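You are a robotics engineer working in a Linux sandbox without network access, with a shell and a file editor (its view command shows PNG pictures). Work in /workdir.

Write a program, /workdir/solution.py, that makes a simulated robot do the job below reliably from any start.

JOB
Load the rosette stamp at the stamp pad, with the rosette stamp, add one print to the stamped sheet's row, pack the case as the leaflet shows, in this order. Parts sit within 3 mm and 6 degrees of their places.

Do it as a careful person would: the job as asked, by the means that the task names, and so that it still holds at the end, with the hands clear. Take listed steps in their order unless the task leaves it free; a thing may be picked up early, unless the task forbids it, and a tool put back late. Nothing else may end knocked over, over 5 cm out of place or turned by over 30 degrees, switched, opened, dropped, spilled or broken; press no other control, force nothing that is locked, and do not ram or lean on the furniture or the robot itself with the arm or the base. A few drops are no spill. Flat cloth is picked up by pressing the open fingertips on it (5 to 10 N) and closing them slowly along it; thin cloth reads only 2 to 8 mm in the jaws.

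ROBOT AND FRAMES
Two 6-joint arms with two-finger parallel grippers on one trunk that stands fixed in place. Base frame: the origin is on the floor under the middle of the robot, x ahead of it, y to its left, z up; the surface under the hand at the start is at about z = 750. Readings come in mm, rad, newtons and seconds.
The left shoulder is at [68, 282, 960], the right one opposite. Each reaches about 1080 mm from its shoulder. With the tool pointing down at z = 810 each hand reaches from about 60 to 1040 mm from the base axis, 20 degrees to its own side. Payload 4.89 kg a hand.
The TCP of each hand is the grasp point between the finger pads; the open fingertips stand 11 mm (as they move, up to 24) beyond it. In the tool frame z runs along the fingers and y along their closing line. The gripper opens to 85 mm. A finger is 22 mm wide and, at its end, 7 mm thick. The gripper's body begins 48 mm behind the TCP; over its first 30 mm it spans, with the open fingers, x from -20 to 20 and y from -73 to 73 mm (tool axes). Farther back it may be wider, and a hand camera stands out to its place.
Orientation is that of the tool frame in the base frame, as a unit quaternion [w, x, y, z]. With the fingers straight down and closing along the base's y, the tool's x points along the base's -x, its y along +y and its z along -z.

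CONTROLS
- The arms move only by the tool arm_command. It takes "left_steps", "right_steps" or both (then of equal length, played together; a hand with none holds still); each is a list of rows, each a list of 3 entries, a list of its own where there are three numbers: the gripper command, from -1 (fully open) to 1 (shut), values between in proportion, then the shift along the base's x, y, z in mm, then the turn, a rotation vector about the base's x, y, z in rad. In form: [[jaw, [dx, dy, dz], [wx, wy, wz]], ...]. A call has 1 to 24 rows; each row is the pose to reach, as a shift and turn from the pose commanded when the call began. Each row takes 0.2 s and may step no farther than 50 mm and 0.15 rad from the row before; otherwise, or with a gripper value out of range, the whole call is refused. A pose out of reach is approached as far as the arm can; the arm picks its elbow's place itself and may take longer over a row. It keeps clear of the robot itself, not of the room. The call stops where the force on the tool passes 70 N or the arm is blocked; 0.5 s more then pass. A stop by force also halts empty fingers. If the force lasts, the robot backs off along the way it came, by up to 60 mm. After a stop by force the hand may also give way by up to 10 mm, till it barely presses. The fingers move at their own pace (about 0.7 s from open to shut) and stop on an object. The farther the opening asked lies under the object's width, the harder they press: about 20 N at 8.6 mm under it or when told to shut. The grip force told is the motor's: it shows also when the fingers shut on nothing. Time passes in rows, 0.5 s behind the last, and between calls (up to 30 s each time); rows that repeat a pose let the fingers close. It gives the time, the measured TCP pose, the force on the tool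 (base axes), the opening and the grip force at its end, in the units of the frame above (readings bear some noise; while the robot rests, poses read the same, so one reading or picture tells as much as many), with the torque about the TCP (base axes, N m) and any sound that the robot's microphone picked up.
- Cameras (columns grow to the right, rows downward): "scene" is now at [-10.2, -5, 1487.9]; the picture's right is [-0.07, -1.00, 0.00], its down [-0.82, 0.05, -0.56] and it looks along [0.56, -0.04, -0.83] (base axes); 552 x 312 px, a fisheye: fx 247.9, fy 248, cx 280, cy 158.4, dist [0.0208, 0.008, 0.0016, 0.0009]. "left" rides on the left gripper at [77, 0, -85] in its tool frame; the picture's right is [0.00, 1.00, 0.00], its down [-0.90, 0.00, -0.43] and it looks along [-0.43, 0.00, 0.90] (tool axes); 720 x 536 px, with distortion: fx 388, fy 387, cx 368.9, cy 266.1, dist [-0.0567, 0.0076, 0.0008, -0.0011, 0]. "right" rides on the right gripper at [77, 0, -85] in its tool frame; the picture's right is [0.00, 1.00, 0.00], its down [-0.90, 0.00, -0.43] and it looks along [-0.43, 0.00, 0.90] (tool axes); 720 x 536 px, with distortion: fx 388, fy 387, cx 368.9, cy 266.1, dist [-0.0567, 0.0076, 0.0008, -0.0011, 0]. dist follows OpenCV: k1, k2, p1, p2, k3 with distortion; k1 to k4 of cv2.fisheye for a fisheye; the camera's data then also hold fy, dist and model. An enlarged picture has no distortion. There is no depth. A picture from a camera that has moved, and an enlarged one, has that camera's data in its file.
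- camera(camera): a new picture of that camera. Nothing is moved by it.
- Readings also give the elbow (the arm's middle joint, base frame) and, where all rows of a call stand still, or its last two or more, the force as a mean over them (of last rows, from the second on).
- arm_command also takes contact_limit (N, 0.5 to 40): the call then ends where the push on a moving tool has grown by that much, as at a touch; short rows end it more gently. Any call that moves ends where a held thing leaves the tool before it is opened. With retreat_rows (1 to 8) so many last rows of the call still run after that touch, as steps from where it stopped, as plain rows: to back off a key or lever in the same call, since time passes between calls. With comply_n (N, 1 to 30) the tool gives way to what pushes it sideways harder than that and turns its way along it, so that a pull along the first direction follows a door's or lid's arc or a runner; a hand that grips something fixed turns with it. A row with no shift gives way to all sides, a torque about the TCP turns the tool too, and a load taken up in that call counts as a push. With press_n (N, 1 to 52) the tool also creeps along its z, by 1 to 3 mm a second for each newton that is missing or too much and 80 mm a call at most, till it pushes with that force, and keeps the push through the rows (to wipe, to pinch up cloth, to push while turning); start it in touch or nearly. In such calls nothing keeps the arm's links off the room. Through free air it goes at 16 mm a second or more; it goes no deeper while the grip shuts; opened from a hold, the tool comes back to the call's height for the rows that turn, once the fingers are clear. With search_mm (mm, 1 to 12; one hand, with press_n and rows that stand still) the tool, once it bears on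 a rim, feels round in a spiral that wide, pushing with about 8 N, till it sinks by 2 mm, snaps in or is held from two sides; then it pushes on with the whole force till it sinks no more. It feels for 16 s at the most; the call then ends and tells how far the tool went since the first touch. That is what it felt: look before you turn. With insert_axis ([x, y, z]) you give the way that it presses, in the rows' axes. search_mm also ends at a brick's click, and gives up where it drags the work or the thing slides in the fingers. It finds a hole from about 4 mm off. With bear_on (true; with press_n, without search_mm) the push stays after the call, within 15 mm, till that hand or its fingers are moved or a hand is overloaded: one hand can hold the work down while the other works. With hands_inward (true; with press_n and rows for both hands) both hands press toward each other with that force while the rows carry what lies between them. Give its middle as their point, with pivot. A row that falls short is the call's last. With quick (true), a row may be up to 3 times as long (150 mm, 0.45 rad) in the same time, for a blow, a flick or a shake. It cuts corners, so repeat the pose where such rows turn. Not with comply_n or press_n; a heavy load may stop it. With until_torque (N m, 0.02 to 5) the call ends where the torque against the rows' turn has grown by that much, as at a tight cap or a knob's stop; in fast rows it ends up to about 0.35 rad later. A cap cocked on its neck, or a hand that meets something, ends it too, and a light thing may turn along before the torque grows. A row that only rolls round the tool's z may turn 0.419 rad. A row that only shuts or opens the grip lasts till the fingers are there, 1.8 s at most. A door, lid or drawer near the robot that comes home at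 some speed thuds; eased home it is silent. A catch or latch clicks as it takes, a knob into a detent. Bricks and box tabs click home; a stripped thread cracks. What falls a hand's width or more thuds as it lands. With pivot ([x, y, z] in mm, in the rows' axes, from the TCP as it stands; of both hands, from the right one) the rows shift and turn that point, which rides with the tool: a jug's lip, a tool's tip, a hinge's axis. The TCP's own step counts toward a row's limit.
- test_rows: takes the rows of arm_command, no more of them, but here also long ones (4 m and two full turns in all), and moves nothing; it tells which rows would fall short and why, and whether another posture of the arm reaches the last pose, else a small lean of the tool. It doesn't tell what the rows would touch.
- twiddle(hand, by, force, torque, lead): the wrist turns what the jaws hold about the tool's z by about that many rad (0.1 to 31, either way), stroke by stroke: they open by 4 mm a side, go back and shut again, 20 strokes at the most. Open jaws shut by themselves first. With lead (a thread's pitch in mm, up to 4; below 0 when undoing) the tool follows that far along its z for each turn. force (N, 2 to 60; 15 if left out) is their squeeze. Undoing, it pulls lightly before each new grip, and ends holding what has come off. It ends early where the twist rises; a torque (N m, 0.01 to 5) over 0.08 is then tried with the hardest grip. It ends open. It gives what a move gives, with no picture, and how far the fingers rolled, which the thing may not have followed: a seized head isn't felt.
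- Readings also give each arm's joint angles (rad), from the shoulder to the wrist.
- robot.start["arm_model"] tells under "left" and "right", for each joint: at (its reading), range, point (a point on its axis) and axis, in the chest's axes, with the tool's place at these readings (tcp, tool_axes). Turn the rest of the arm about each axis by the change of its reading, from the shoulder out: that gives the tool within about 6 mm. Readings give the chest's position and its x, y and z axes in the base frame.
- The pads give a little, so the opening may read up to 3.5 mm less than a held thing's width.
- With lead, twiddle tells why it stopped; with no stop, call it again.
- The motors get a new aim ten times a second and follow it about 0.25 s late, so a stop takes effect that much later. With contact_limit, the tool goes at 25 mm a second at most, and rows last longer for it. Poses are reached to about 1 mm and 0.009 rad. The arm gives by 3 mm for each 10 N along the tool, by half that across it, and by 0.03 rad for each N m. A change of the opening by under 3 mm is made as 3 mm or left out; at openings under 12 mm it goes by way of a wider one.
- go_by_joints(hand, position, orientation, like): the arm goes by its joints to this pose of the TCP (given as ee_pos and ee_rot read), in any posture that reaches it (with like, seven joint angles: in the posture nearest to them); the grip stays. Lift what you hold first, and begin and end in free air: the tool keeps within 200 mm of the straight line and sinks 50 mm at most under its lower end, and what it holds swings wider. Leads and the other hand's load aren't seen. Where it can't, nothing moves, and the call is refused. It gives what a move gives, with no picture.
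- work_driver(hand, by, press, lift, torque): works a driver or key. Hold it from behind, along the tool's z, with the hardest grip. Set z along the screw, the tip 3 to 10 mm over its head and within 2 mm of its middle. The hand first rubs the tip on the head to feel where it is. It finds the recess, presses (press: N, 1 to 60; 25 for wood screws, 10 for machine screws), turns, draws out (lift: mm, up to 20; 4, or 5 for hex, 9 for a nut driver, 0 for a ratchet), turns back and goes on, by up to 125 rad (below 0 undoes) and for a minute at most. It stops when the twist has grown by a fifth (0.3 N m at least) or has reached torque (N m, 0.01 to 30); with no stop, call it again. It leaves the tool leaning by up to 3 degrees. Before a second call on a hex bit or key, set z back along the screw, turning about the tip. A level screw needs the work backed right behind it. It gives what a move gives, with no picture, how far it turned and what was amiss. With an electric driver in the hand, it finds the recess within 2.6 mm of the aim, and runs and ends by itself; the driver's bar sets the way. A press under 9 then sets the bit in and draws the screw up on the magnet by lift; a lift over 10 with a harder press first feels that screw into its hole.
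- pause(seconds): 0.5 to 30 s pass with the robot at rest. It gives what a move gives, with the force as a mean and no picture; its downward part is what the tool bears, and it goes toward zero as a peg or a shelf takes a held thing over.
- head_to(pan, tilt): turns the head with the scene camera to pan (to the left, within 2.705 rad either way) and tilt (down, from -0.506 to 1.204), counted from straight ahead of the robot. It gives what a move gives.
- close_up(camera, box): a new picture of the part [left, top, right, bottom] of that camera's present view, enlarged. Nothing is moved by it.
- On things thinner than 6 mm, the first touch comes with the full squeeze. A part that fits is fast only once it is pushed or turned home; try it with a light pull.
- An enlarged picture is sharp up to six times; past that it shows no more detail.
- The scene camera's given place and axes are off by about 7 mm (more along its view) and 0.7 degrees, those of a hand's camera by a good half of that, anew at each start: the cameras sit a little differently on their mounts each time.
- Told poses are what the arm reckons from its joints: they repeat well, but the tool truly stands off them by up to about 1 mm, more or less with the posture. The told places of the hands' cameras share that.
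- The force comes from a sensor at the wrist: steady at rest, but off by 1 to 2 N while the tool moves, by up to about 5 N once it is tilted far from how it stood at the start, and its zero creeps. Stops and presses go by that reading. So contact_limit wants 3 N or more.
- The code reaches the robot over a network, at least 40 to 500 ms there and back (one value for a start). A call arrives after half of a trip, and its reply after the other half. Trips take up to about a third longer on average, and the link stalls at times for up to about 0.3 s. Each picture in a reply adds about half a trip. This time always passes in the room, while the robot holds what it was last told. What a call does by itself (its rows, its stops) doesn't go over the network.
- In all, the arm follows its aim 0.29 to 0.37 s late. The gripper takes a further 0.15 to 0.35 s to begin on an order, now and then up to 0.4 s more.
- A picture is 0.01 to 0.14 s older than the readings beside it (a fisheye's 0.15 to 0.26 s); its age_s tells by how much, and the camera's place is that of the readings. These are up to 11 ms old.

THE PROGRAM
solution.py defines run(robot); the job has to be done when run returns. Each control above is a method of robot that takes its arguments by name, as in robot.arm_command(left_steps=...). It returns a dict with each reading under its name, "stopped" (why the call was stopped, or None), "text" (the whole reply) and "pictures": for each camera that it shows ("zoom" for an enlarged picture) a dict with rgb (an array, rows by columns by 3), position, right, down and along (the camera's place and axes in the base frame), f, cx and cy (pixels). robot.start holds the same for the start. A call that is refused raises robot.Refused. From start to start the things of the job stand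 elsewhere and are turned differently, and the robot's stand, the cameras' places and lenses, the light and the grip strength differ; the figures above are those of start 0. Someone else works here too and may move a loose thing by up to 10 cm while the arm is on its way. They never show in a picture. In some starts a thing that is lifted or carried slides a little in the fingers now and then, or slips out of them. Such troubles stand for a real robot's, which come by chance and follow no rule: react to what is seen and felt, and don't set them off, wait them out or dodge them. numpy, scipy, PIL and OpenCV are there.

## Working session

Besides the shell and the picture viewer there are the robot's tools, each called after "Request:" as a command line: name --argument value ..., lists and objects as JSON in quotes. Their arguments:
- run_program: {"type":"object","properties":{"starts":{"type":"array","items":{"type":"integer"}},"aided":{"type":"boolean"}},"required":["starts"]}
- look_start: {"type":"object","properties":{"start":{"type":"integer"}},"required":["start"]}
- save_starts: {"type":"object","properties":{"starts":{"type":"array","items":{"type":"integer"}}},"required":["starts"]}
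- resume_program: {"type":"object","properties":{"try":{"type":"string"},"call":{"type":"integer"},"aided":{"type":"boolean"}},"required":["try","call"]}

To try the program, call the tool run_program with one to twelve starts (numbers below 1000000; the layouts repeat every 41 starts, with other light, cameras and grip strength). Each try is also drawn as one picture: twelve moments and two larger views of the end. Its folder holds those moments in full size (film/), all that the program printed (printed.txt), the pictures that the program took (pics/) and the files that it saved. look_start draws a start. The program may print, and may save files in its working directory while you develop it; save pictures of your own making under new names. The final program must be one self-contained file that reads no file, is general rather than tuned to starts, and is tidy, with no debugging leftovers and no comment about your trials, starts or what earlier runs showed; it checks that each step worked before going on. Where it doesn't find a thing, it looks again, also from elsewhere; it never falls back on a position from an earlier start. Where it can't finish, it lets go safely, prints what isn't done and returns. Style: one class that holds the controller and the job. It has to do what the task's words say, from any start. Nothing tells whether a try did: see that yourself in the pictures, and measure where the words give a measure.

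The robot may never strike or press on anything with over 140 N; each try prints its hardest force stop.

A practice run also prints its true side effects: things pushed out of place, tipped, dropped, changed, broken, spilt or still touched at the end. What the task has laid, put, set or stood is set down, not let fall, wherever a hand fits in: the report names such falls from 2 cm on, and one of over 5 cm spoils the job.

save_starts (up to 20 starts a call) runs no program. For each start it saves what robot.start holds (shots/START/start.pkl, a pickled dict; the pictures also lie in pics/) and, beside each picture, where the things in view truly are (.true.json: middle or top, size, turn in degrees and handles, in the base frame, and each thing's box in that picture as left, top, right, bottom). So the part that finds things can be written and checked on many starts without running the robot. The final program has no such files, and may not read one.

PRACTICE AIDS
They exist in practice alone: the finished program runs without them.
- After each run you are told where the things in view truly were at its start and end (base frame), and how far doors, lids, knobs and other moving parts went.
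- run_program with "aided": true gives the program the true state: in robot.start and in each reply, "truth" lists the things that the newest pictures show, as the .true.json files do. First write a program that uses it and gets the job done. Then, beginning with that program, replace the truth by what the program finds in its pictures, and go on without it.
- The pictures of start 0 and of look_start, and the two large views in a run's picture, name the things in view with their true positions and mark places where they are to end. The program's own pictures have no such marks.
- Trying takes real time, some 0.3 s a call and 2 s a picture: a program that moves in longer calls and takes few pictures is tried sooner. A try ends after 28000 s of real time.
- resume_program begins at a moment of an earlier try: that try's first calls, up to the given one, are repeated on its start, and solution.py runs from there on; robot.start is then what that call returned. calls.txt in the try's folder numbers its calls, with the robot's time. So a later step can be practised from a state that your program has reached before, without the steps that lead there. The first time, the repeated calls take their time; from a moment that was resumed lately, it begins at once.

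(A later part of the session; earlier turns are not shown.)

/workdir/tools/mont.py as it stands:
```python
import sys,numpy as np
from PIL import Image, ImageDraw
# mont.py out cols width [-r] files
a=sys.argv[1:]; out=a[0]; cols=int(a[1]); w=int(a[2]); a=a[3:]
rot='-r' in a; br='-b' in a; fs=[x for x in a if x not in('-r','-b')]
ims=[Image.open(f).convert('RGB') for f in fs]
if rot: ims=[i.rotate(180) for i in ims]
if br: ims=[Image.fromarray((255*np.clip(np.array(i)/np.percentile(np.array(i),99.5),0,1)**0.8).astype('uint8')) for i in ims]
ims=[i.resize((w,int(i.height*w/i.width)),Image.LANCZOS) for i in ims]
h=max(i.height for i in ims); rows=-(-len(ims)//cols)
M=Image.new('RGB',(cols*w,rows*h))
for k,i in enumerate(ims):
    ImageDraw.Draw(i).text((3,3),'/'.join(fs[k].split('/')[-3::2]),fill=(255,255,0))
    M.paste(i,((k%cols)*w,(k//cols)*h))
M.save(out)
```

View /workdir/pics/a.png

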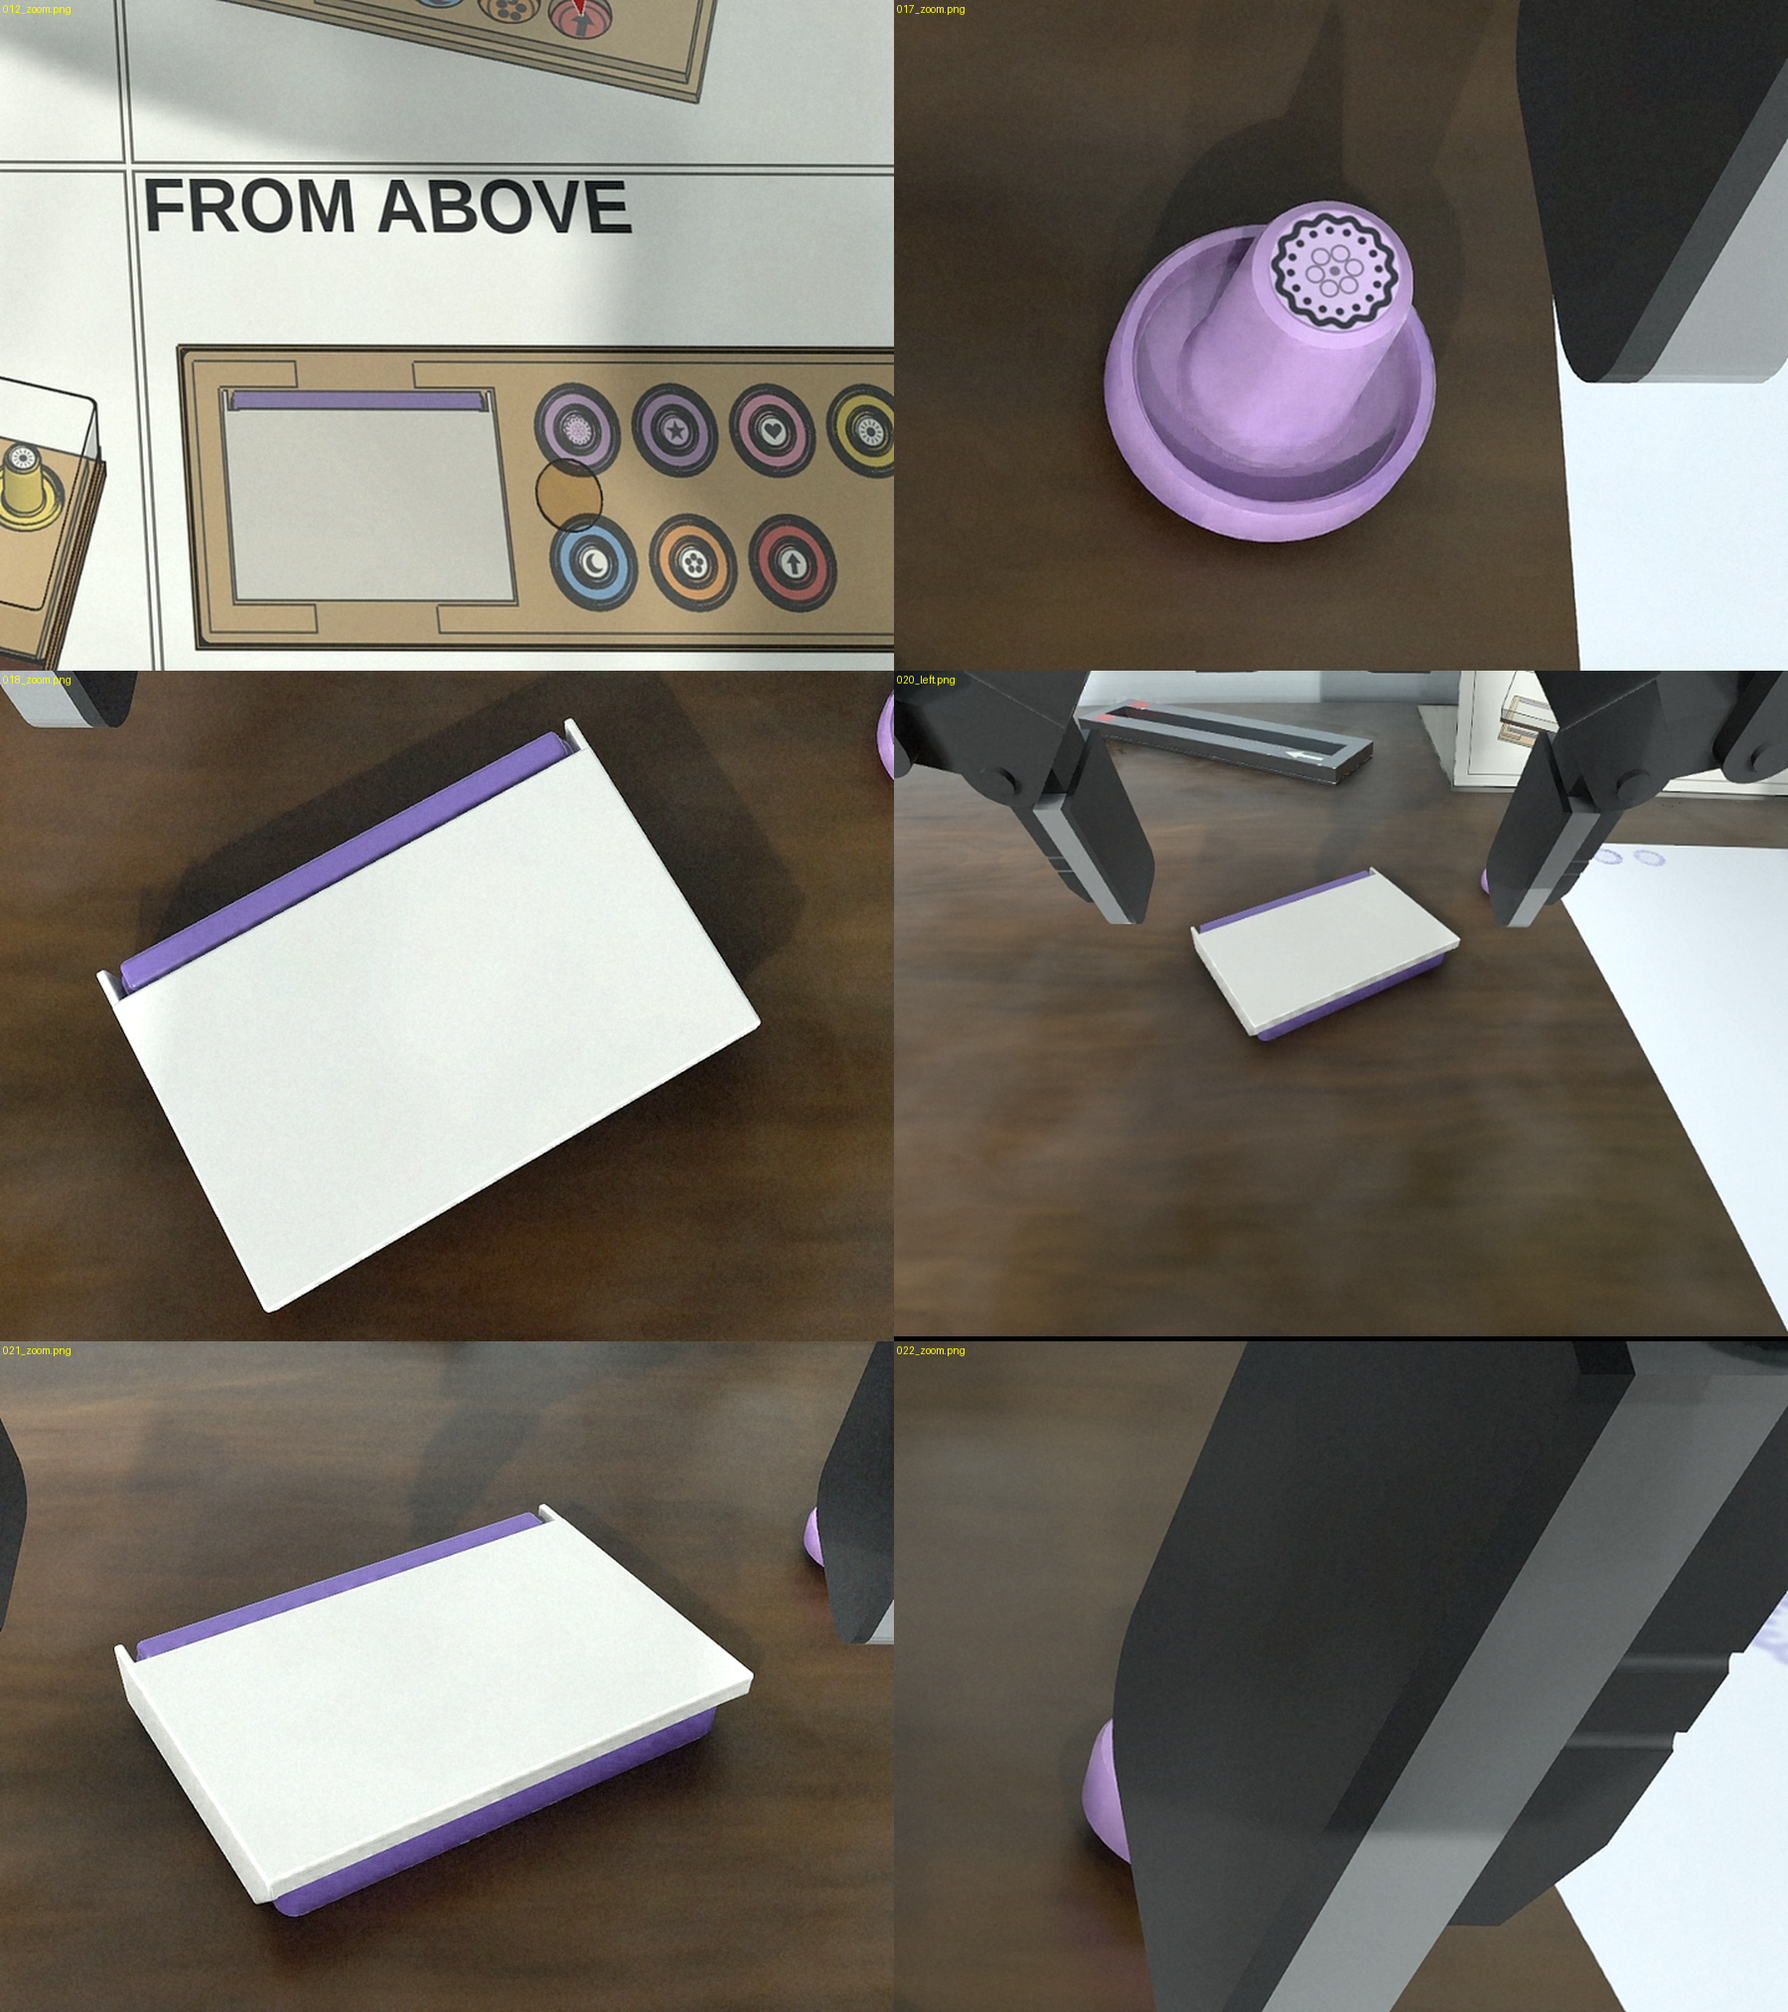

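View /workdir/pics/b.png

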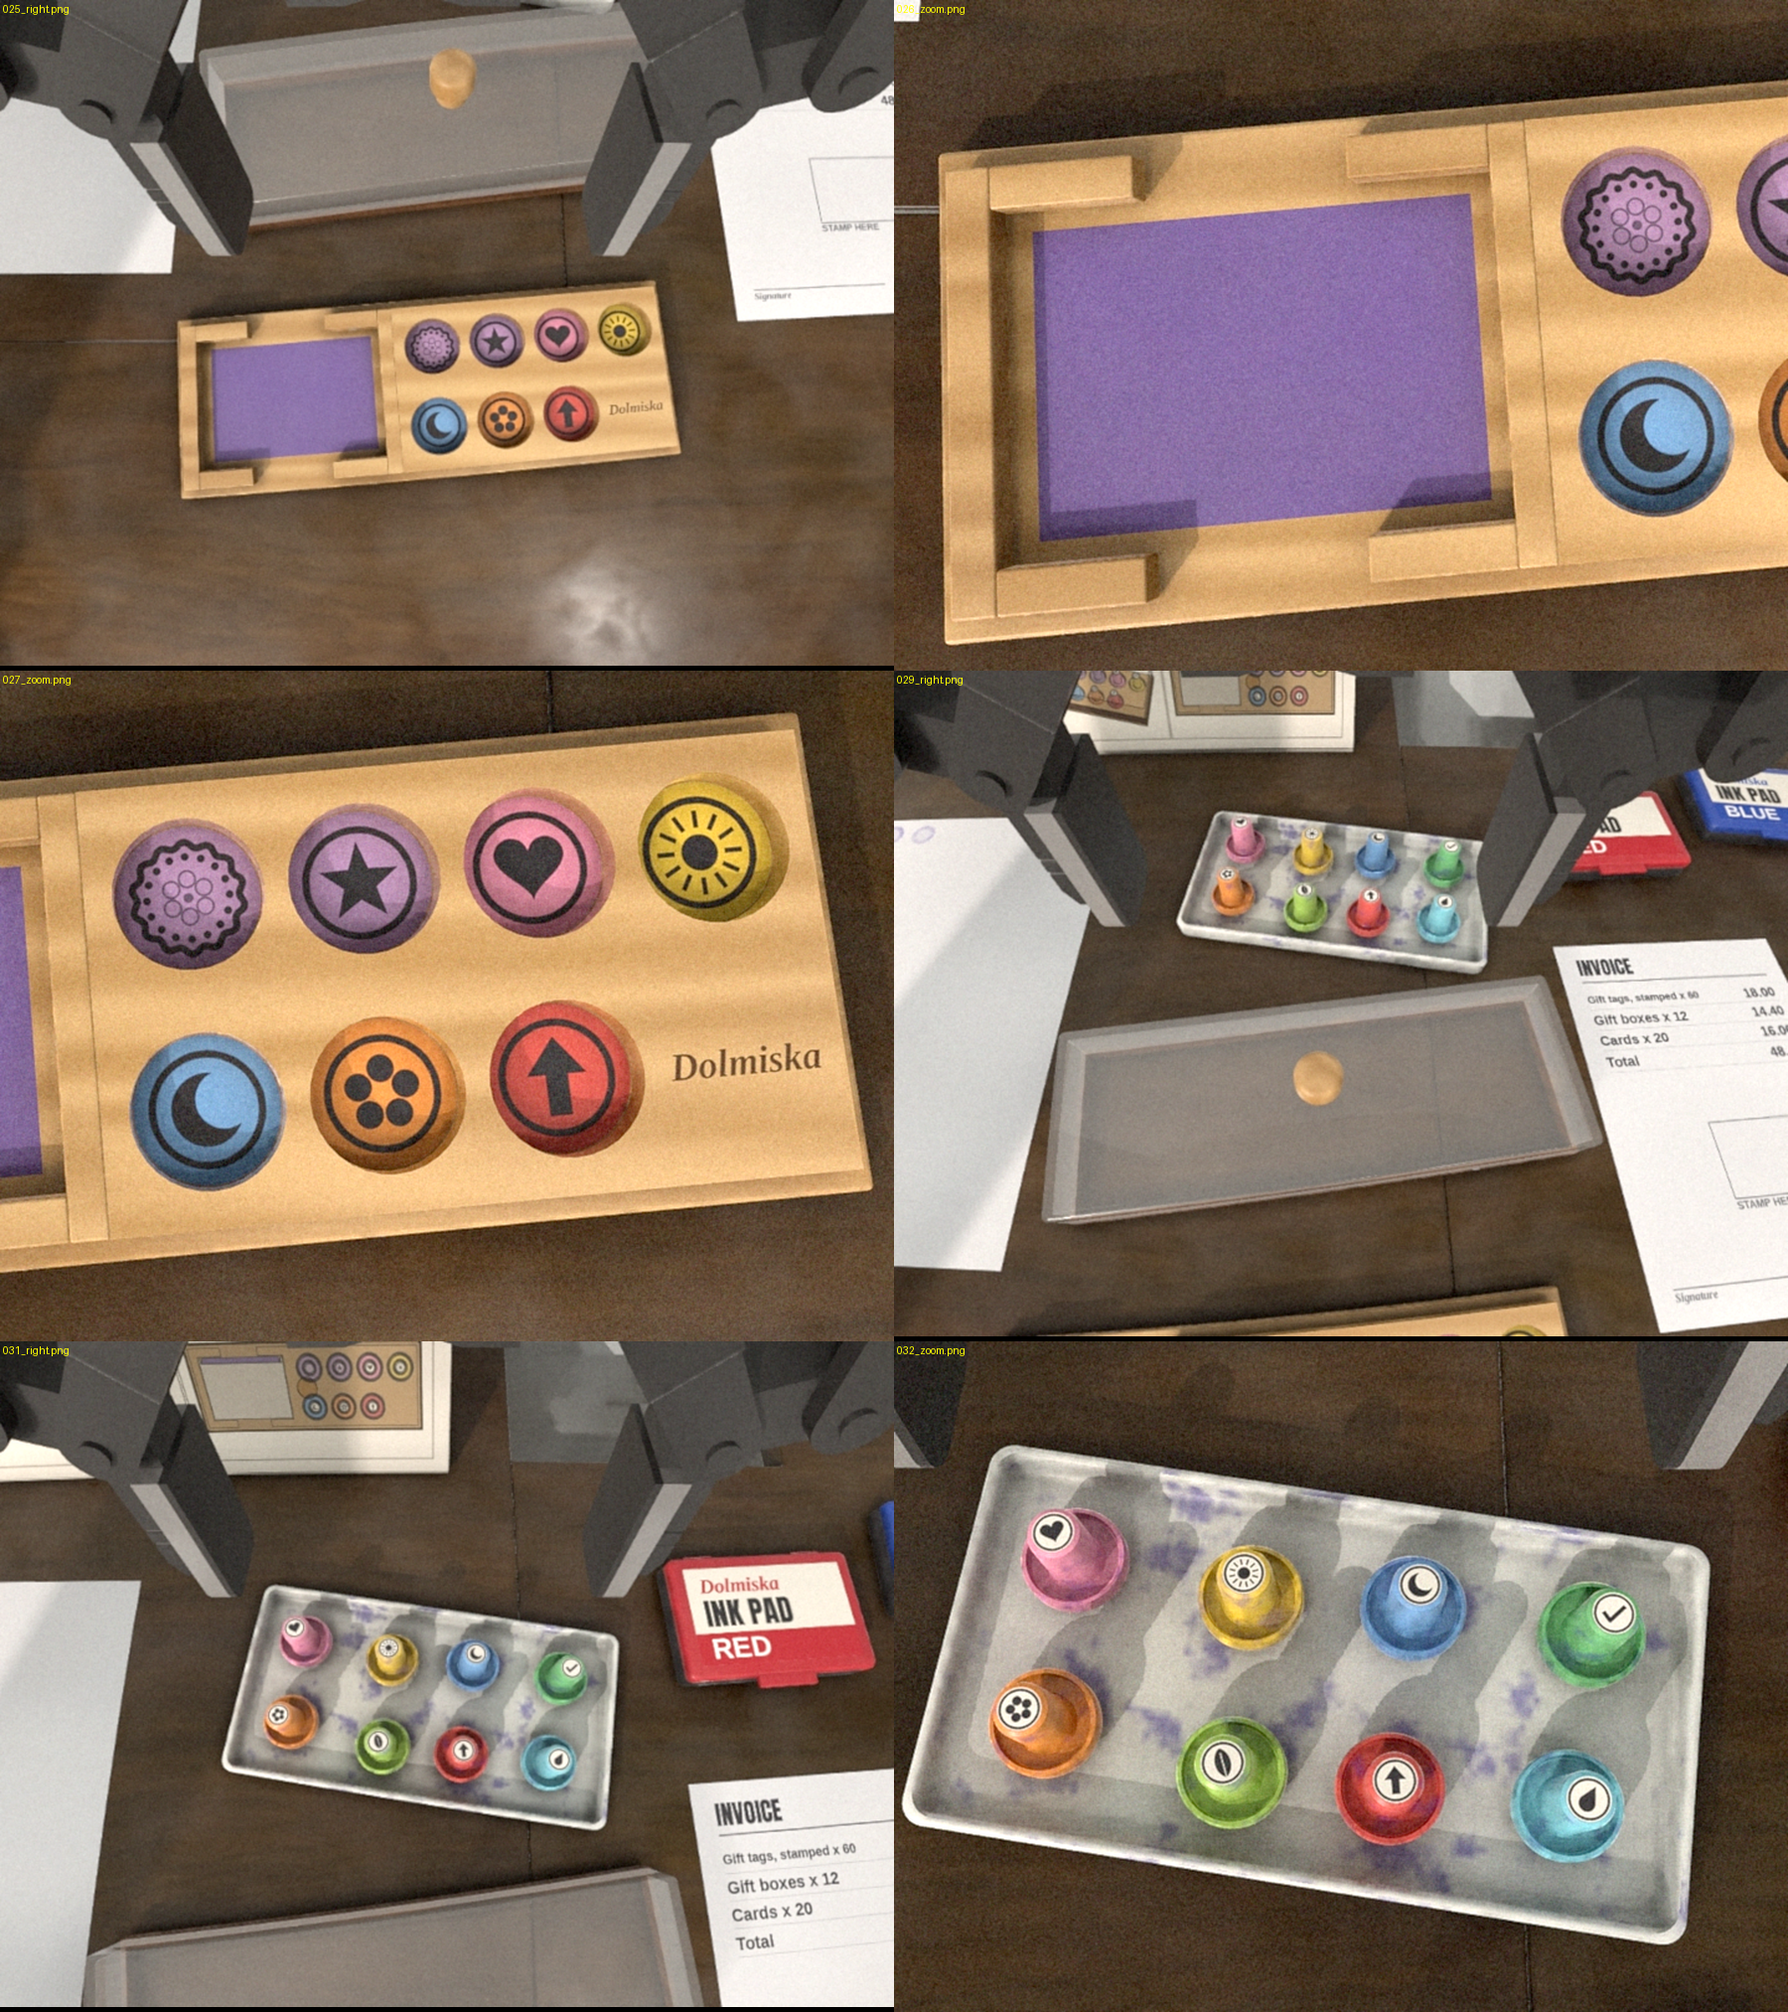

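```bash
cd /workdir; cat > solution.py <<'E'
import numpy as np
from scipy.spatial.transform import Rotation as Ro
from PIL import Image
CAM=np.array([77,0,-85.])
def run(robot):
    def view(hand,P,az,el,dist,w,roll=0):
        # camera looks at P along azimuth az, pitched down by el
        R=Ro.from_rotvec([0,0,np.radians(az)])*Ro.from_rotvec([0,np.radians(el-64.5),0])*Ro.from_quat([0,1,0,0])
        a=R.apply([-0.43,0,0.903])
        p=np.array(P)-a*dist-R.apply(CAM)
        q=R.as_quat()
        try:
            r=robot.go_by_joints(hand=hand,position=list(p),orientation=[q[3],q[0],q[1],q[2]])
        except robot.Refused as e:
            print('refused',az,el,e); return
        print(az,el,p,r['stopped'])
        h=w*536/720
        return robot.close_up(camera=hand,box=[int(369-w/2),int(266-h/2),int(369+w/2),int(266+h/2)])
    P=[818,233,758]
    view('left',P,-59,30,230,170)
    view('left',P,-59,18,280,120)
    view('left',P,31,18,280,160)
    view('left',P,-149,45,230,190)
    view('left',P,-110,35,230,190)
    view('left',[843,200,762],31,88,170,120)
    view('left',[627,168,763],-59,18,280,120)
    view('left',[900,70,750],0,88,170,260)
E
```

```text
(no output)
```

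Request:
run_program --starts '[0]'

```text
start 0: the program ran to its end; ended at 25 s after 15 calls; force stops 0; side effects: none; picture: runs/007_start0/film.png
truly, at the start (base frame, mm): rosette stamp middle [869.0, 141.0, 763.0], turned -109.0 degrees; stamp pad middle [818.0, 233.0, 757.0], turned -59.0 degrees; stamped sheet middle [772.0, 9.0, 750.0], its own corners [[624.0, 115.0, 750.0], [623.0, -95.0, 750.0], [920.0, -96.0, 750.0], [921.0, 114.0, 750.0]], 100% lying open; stamp case middle [561.0, -235.0, 756.0], turned -85.0 degrees; stamp pad lid middle [817.0, 233.0, 758.0], turned -59.0 degrees; star stamp middle [627.0, 168.0, 763.0], turned -60.0 degrees; heart stamp middle [880.0, -197.0, 767.0], turned -70.0 degrees; sun stamp middle [870.0, -243.0, 767.0], turned -106.0 degrees; moon stamp middle [867.0, -284.0, 767.0], turned -77.0 degrees; flower stamp middle [838.0, -193.0, 767.0], turned -70.0 degrees; arrow stamp middle [822.0, -278.0, 767.0], turned -87.0 degrees; clear hood middle [706.0, -248.0, 778.0], turned -82.0 degrees; invoice middle [705.0, -475.0, 750.0], its own corners [[596.0, -407.0, 750.0], [604.0, -555.0, 750.0], [814.0, -544.0, 750.0], [806.0, -396.0, 750.0]], 100% lying open; drop stamp middle [817.0, -321.0, 767.0], turned -121.0 degrees; tick stamp middle [860.0, -330.0, 767.0], turned -100.0 degrees; leaf stamp middle [826.0, -239.0, 767.0], turned -73.0 degrees
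truly, at the end (base frame, mm): rosette stamp middle [869.0, 141.0, 763.0], turned -109.0 degrees; stamp pad middle [818.0, 233.0, 757.0], turned -59.0 degrees; stamped sheet middle [772.0, 9.0, 750.0], its own corners [[624.0, 115.0, 750.0], [623.0, -95.0, 750.0], [920.0, -96.0, 750.0], [921.0, 114.0, 750.0]], 100% lying open; stamp case middle [561.0, -235.0, 756.0], turned -85.0 degrees; stamp pad lid middle [817.0, 233.0, 758.0], turned -59.0 degrees; star stamp middle [627.0, 168.0, 763.0], turned -60.0 degrees; heart stamp middle [880.0, -197.0, 767.0], turned -70.0 degrees; sun stamp middle [870.0, -243.0, 767.0], turned -106.0 degrees; moon stamp middle [867.0, -284.0, 767.0], turned -77.0 degrees; flower stamp middle [838.0, -193.0, 767.0], turned -70.0 degrees; arrow stamp middle [822.0, -278.0, 767.0], turned -87.0 degrees; clear hood middle [706.0, -248.0, 778.0], turned -82.0 degrees; invoice middle [705.0, -475.0, 750.0], its own corners [[596.0, -407.0, 750.0], [604.0, -555.0, 750.0], [814.0, -544.0, 750.0], [806.0, -396.0, 750.0]], 100% lying open; drop stamp middle [817.0, -321.0, 767.0], turned -121.0 degrees; tick stamp middle [860.0, -330.0, 767.0], turned -100.0 degrees; leaf stamp middle [826.0, -239.0, 767.0], turned -73.0 degrees
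-59 30 [772.91318335 308.03706387 846.70774549] None
-59 18 [739.90919417 362.9649259  842.05218428] None
31 18 [688.0350741  154.90919417 842.05218428] None
-149 45 [870.80031616 264.72563065 866.34231432] None
-110 35 [845.18247374 307.68323281 853.99986437] None
31 88 [869.48204061 215.91201531 823.27266433] None
-59 18 [548.90919417 297.9649259  847.05218428] None
refused 0 88 it found no way there; nothing moved
```

```bash
cd /workdir/runs/007_start0/pics; python3 /workdir/tools/mont.py /workdir/pics/a.png 3 640 -r -b *zoom.png
```

```text
(no output)
```

View /workdir/pics/a.png

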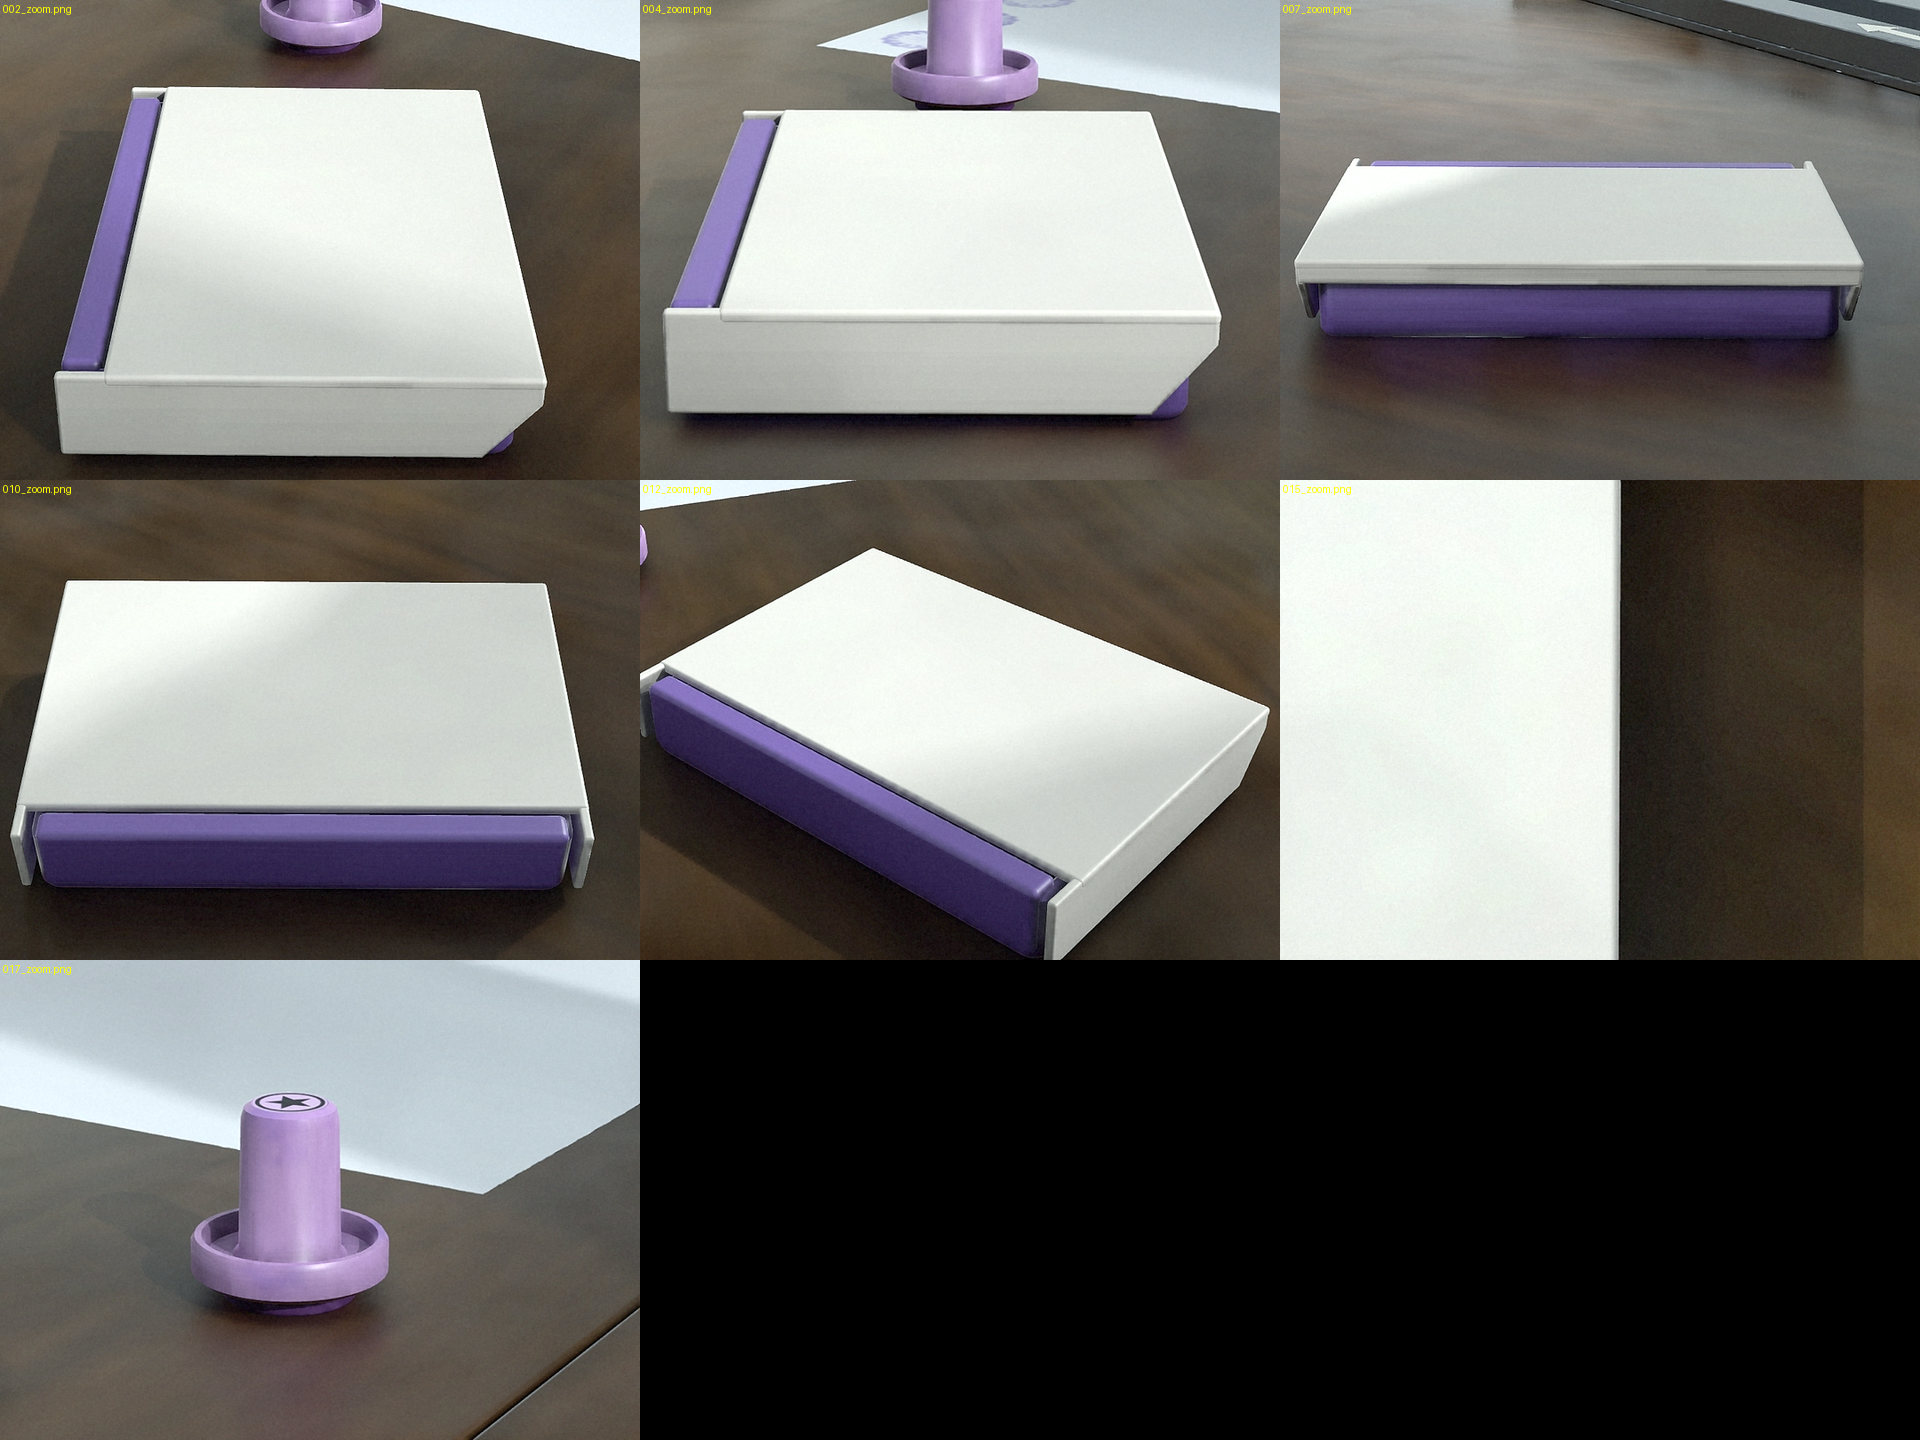

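```bash
cd /workdir; cat > tools/cams.py <<'E'
import pickle,numpy as np
from scipy.spatial.transform import Rotation as Ro
np.set_printoptions(precision=3,suppress=True,linewidth=200)
for s in list(range(0,44,3))+[41]:
    d=pickle.load(open(f'shots/{s}/start.pkl','rb'))
    o=f"{s} "
    for h in('left','right'):
        q=d[h+'_ee_rot'];R=Ro.from_quat(q[1:]+q[:1]);p=d['pictures'][h]
        o+=f"{h[0]} {np.round(d[h+'_ee_pos'])} cam {np.round(R.inv().apply(p['position']-d[h+'_ee_pos']))} {np.round(R.inv().apply(p['along']),2)} f{p['f']} {p['rgb'].shape[:2]} "
    p=d['pictures']['scene']
    print(o,'| sc',p['position'],p['f'],p['rgb'].shape[:2],p['model'],d['head pan, tilt'],d['chest position'],d['left_opening'], d['pictures']['left']['dist'][:2])
E
python3 tools/cams.py; python3 tools/mont.py pics/a.png 4 480 -r shots/{7,19,23,29,31,37,40,14}/pics/000_{left,right}.png
```

```text
0 l [ 679.  319. 1068.] cam [ 76.   0. -85.] [-0.43  0.    0.9 ] f388.0 (536, 720) r [ 626. -372. 1054.] cam [ 77.  -0. -85.] [-0.43  0.    0.9 ] f388.0 (536, 720)  | sc [ -10.2   -5.  1487.9] 247.9 (312, 552) fisheye [-0.066, 0.974] [0.0, -0.1, 960.1] 85.0 [-0.057  0.008]
3 l [ 548.  117. 1027.] cam [ 77.   0. -84.] [-0.43 -0.    0.9 ] f388.0 (536, 720) r [ 589. -256. 1077.] cam [ 77.   0. -85.] [-0.43 -0.    0.9 ] f388.0 (536, 720)  | sc [   0.6   -1.5 1502.5] 247.9 (312, 552) fisheye [-0.017, 0.794] [-0.0, 0.1, 960.2] 85.2 [-0.057  0.008]
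6 l [ 540.  277. 1001.] cam [ 77.   1. -84.] [-0.43 -0.    0.9 ] f388.0 (536, 720) r [ 548. -116. 1085.] cam [ 77.   0. -85.] [-0.43 -0.    0.9 ] f388.0 (536, 720)  | sc [  -7.4  -33.4 1500.5] 247.9 (312, 552) fisheye [-0.401, 0.819] [0.0, 0.0, 959.8] 85.3 [-0.057  0.008]
9 l [ 591.  300. 1063.] cam [ 76.  -1. -85.] [-0.43 -0.    0.9 ] f388.0 (536, 720) r [ 668. -306. 1025.] cam [ 77.  -0. -85.] [-0.43 -0.    0.9 ] f388.0 (536, 720)  | sc [   6.9  -24.2 1522.7] 247.9 (312, 552) fisheye [-0.255, 0.574] [-0.1, 0.1, 960.1] 85.1 [-0.057  0.008]
12 l [ 506.  242. 1071.] cam [ 76.  -0. -85.] [-0.43 -0.    0.9 ] f388.0 (536, 720) r [ 588. -160. 1025.] cam [ 77.  -0. -85.] [-0.43 -0.    0.9 ] f388.0 (536, 720)  | sc [  -1.5   -3.7 1499.2] 247.9 (312, 552) fisheye [-0.044, 0.833] [0.2, 0.1, 959.9] 85.1 [-0.057  0.008]
15 l [ 673.  172. 1023.] cam [ 76.  -0. -84.] [-0.43 -0.    0.9 ] f388.0 (536, 720) r [ 659. -366. 1026.] cam [ 77.  -0. -85.] [-0.43 -0.    0.9 ] f388.0 (536, 720)  | sc [ -13.4   14.4 1485.9] 247.9 (312, 552) fisheye [0.195, 1.002] [-0.2, -0.0, 959.9] 85.1 [-0.057  0.008]
18 l [ 634.  295. 1082.] cam [ 78.   0. -84.] [-0.43  0.    0.9 ] f388.0 (536, 720) r [ 554. -265. 1079.] cam [ 77.   0. -85.] [-0.43 -0.    0.9 ] f388.0 (536, 720)  | sc [  -8.9    5.9 1489.5] 247.9 (312, 552) fisheye [0.077, 0.953] [-0.0, -0.0, 959.9] 85.3 [-0.057  0.008]
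21 l [ 392.  625. 1010.] cam [ 77.  -1. -85.] [-0.43 -0.    0.9 ] f388.0 (536, 720) r [ 628. -189. 1062.] cam [ 77.  -0. -85.] [-0.43 -0.    0.9 ] f388.0 (536, 720)  | sc [  -5.   -22.7 1498.7] 247.9 (312, 552) fisheye [-0.274, 0.838] [0.1, -0.0, 960.1] 85.1 [-0.057  0.008]
24 l [ 537.  162. 1081.] cam [ 78.  -0. -84.] [-0.43  0.    0.9 ] f388.0 (536, 720) r [ 652. -243. 1029.] cam [ 77.   0. -84.] [-0.43  0.    0.9 ] f388.0 (536, 720)  | sc [   1.5   -7.5 1504.5] 247.9 (312, 552) fisheye [-0.086, 0.771] [0.1, -0.0, 960.2] 85.3 [-0.057  0.008]
27 l [ 694.  234. 1008.] cam [ 77.  -0. -85.] [-0.43 -0.    0.9 ] f388.0 (536, 720) r [ 645. -406. 1090.] cam [ 77.  -0. -85.] [-0.43 -0.    0.9 ] f388.0 (536, 720)  | sc [   0.7  -11.2 1503.9] 247.9 (312, 552) fisheye [-0.127, 0.778] [0.2, -0.0, 959.9] 85.2 [-0.057  0.008]
30 l [ 592.  116. 1092.] cam [ 77.   1. -84.] [-0.43 -0.    0.9 ] f388.0 (536, 720) r [ 584. -381. 1070.] cam [ 77.   0. -85.] [-0.43 -0.    0.9 ] f388.0 (536, 720)  | sc [ -14.7  -51.5 1504.8] 247.9 (312, 552) fisheye [-0.625, 0.768] [-0.0, 0.0, 960.1] 85.2 [-0.057  0.008]
33 l [661. 304. 993.] cam [ 77.   1. -85.] [-0.43  0.    0.9 ] f388.0 (536, 720) r [ 533. -172. 1080.] cam [ 76.   0. -85.] [-0.43 -0.    0.9 ] f388.0 (536, 720)  | sc [  -2.4   -9.7 1498.7] 247.9 (312, 552) fisheye [-0.115, 0.84] [0.0, -0.1, 960.0] 85.1 [-0.057  0.008]
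36 l [ 548.  276. 1004.] cam [ 78.   1. -85.] [-0.43  0.    0.9 ] f388.0 (536, 720) r [ 546. -125. 1067.] cam [ 77.   0. -85.] [-0.43  0.    0.9 ] f388.0 (536, 720)  | sc [   0.7    8.3 1503.2] 247.9 (312, 552) fisheye [0.096, 0.785] [-0.2, 0.0, 959.9] 85.1 [-0.057  0.008]
39 l [646. 274. 996.] cam [ 78.  -0. -84.] [-0.43  0.    0.9 ] f388.0 (536, 720) r [ 584. -301. 1035.] cam [ 77.   0. -85.] [-0.43  0.    0.9 ] f388.0 (536, 720)  | sc [  14.2    2.2 1540.5] 247.9 (312, 552) fisheye [0.023, 0.393] [0.0, 0.1, 960.1] 85.2 [-0.057  0.008]
42 l [ 401.  584. 1044.] cam [ 77.  -1. -85.] [-0.43  0.    0.9 ] f388.0 (536, 720) r [ 549. -334. 1038.] cam [ 77.  -0. -85.] [-0.43  0.    0.9 ] f388.0 (536, 720)  | sc [ -17.8   -4.3 1480.2] 247.9 (312, 552) fisheye [-0.065, 1.079] [0.0, -0.1, 959.8] 85.1 [-0.057  0.008]
41 l [399. 596. 989.] cam [ 76.  -0. -85.] [-0.43  0.    0.9 ] f388.0 (536, 720) r [ 562. -286. 1038.] cam [ 77.  -0. -85.] [-0.43  0.    0.9 ] f388.0 (536, 720)  | sc [  -8.1  -40.7 1504.7] 247.9 (312, 552) fisheye [-0.482, 0.77] [0.0, -0.2, 960.0] 85.1 [-0.057  0.008]
```

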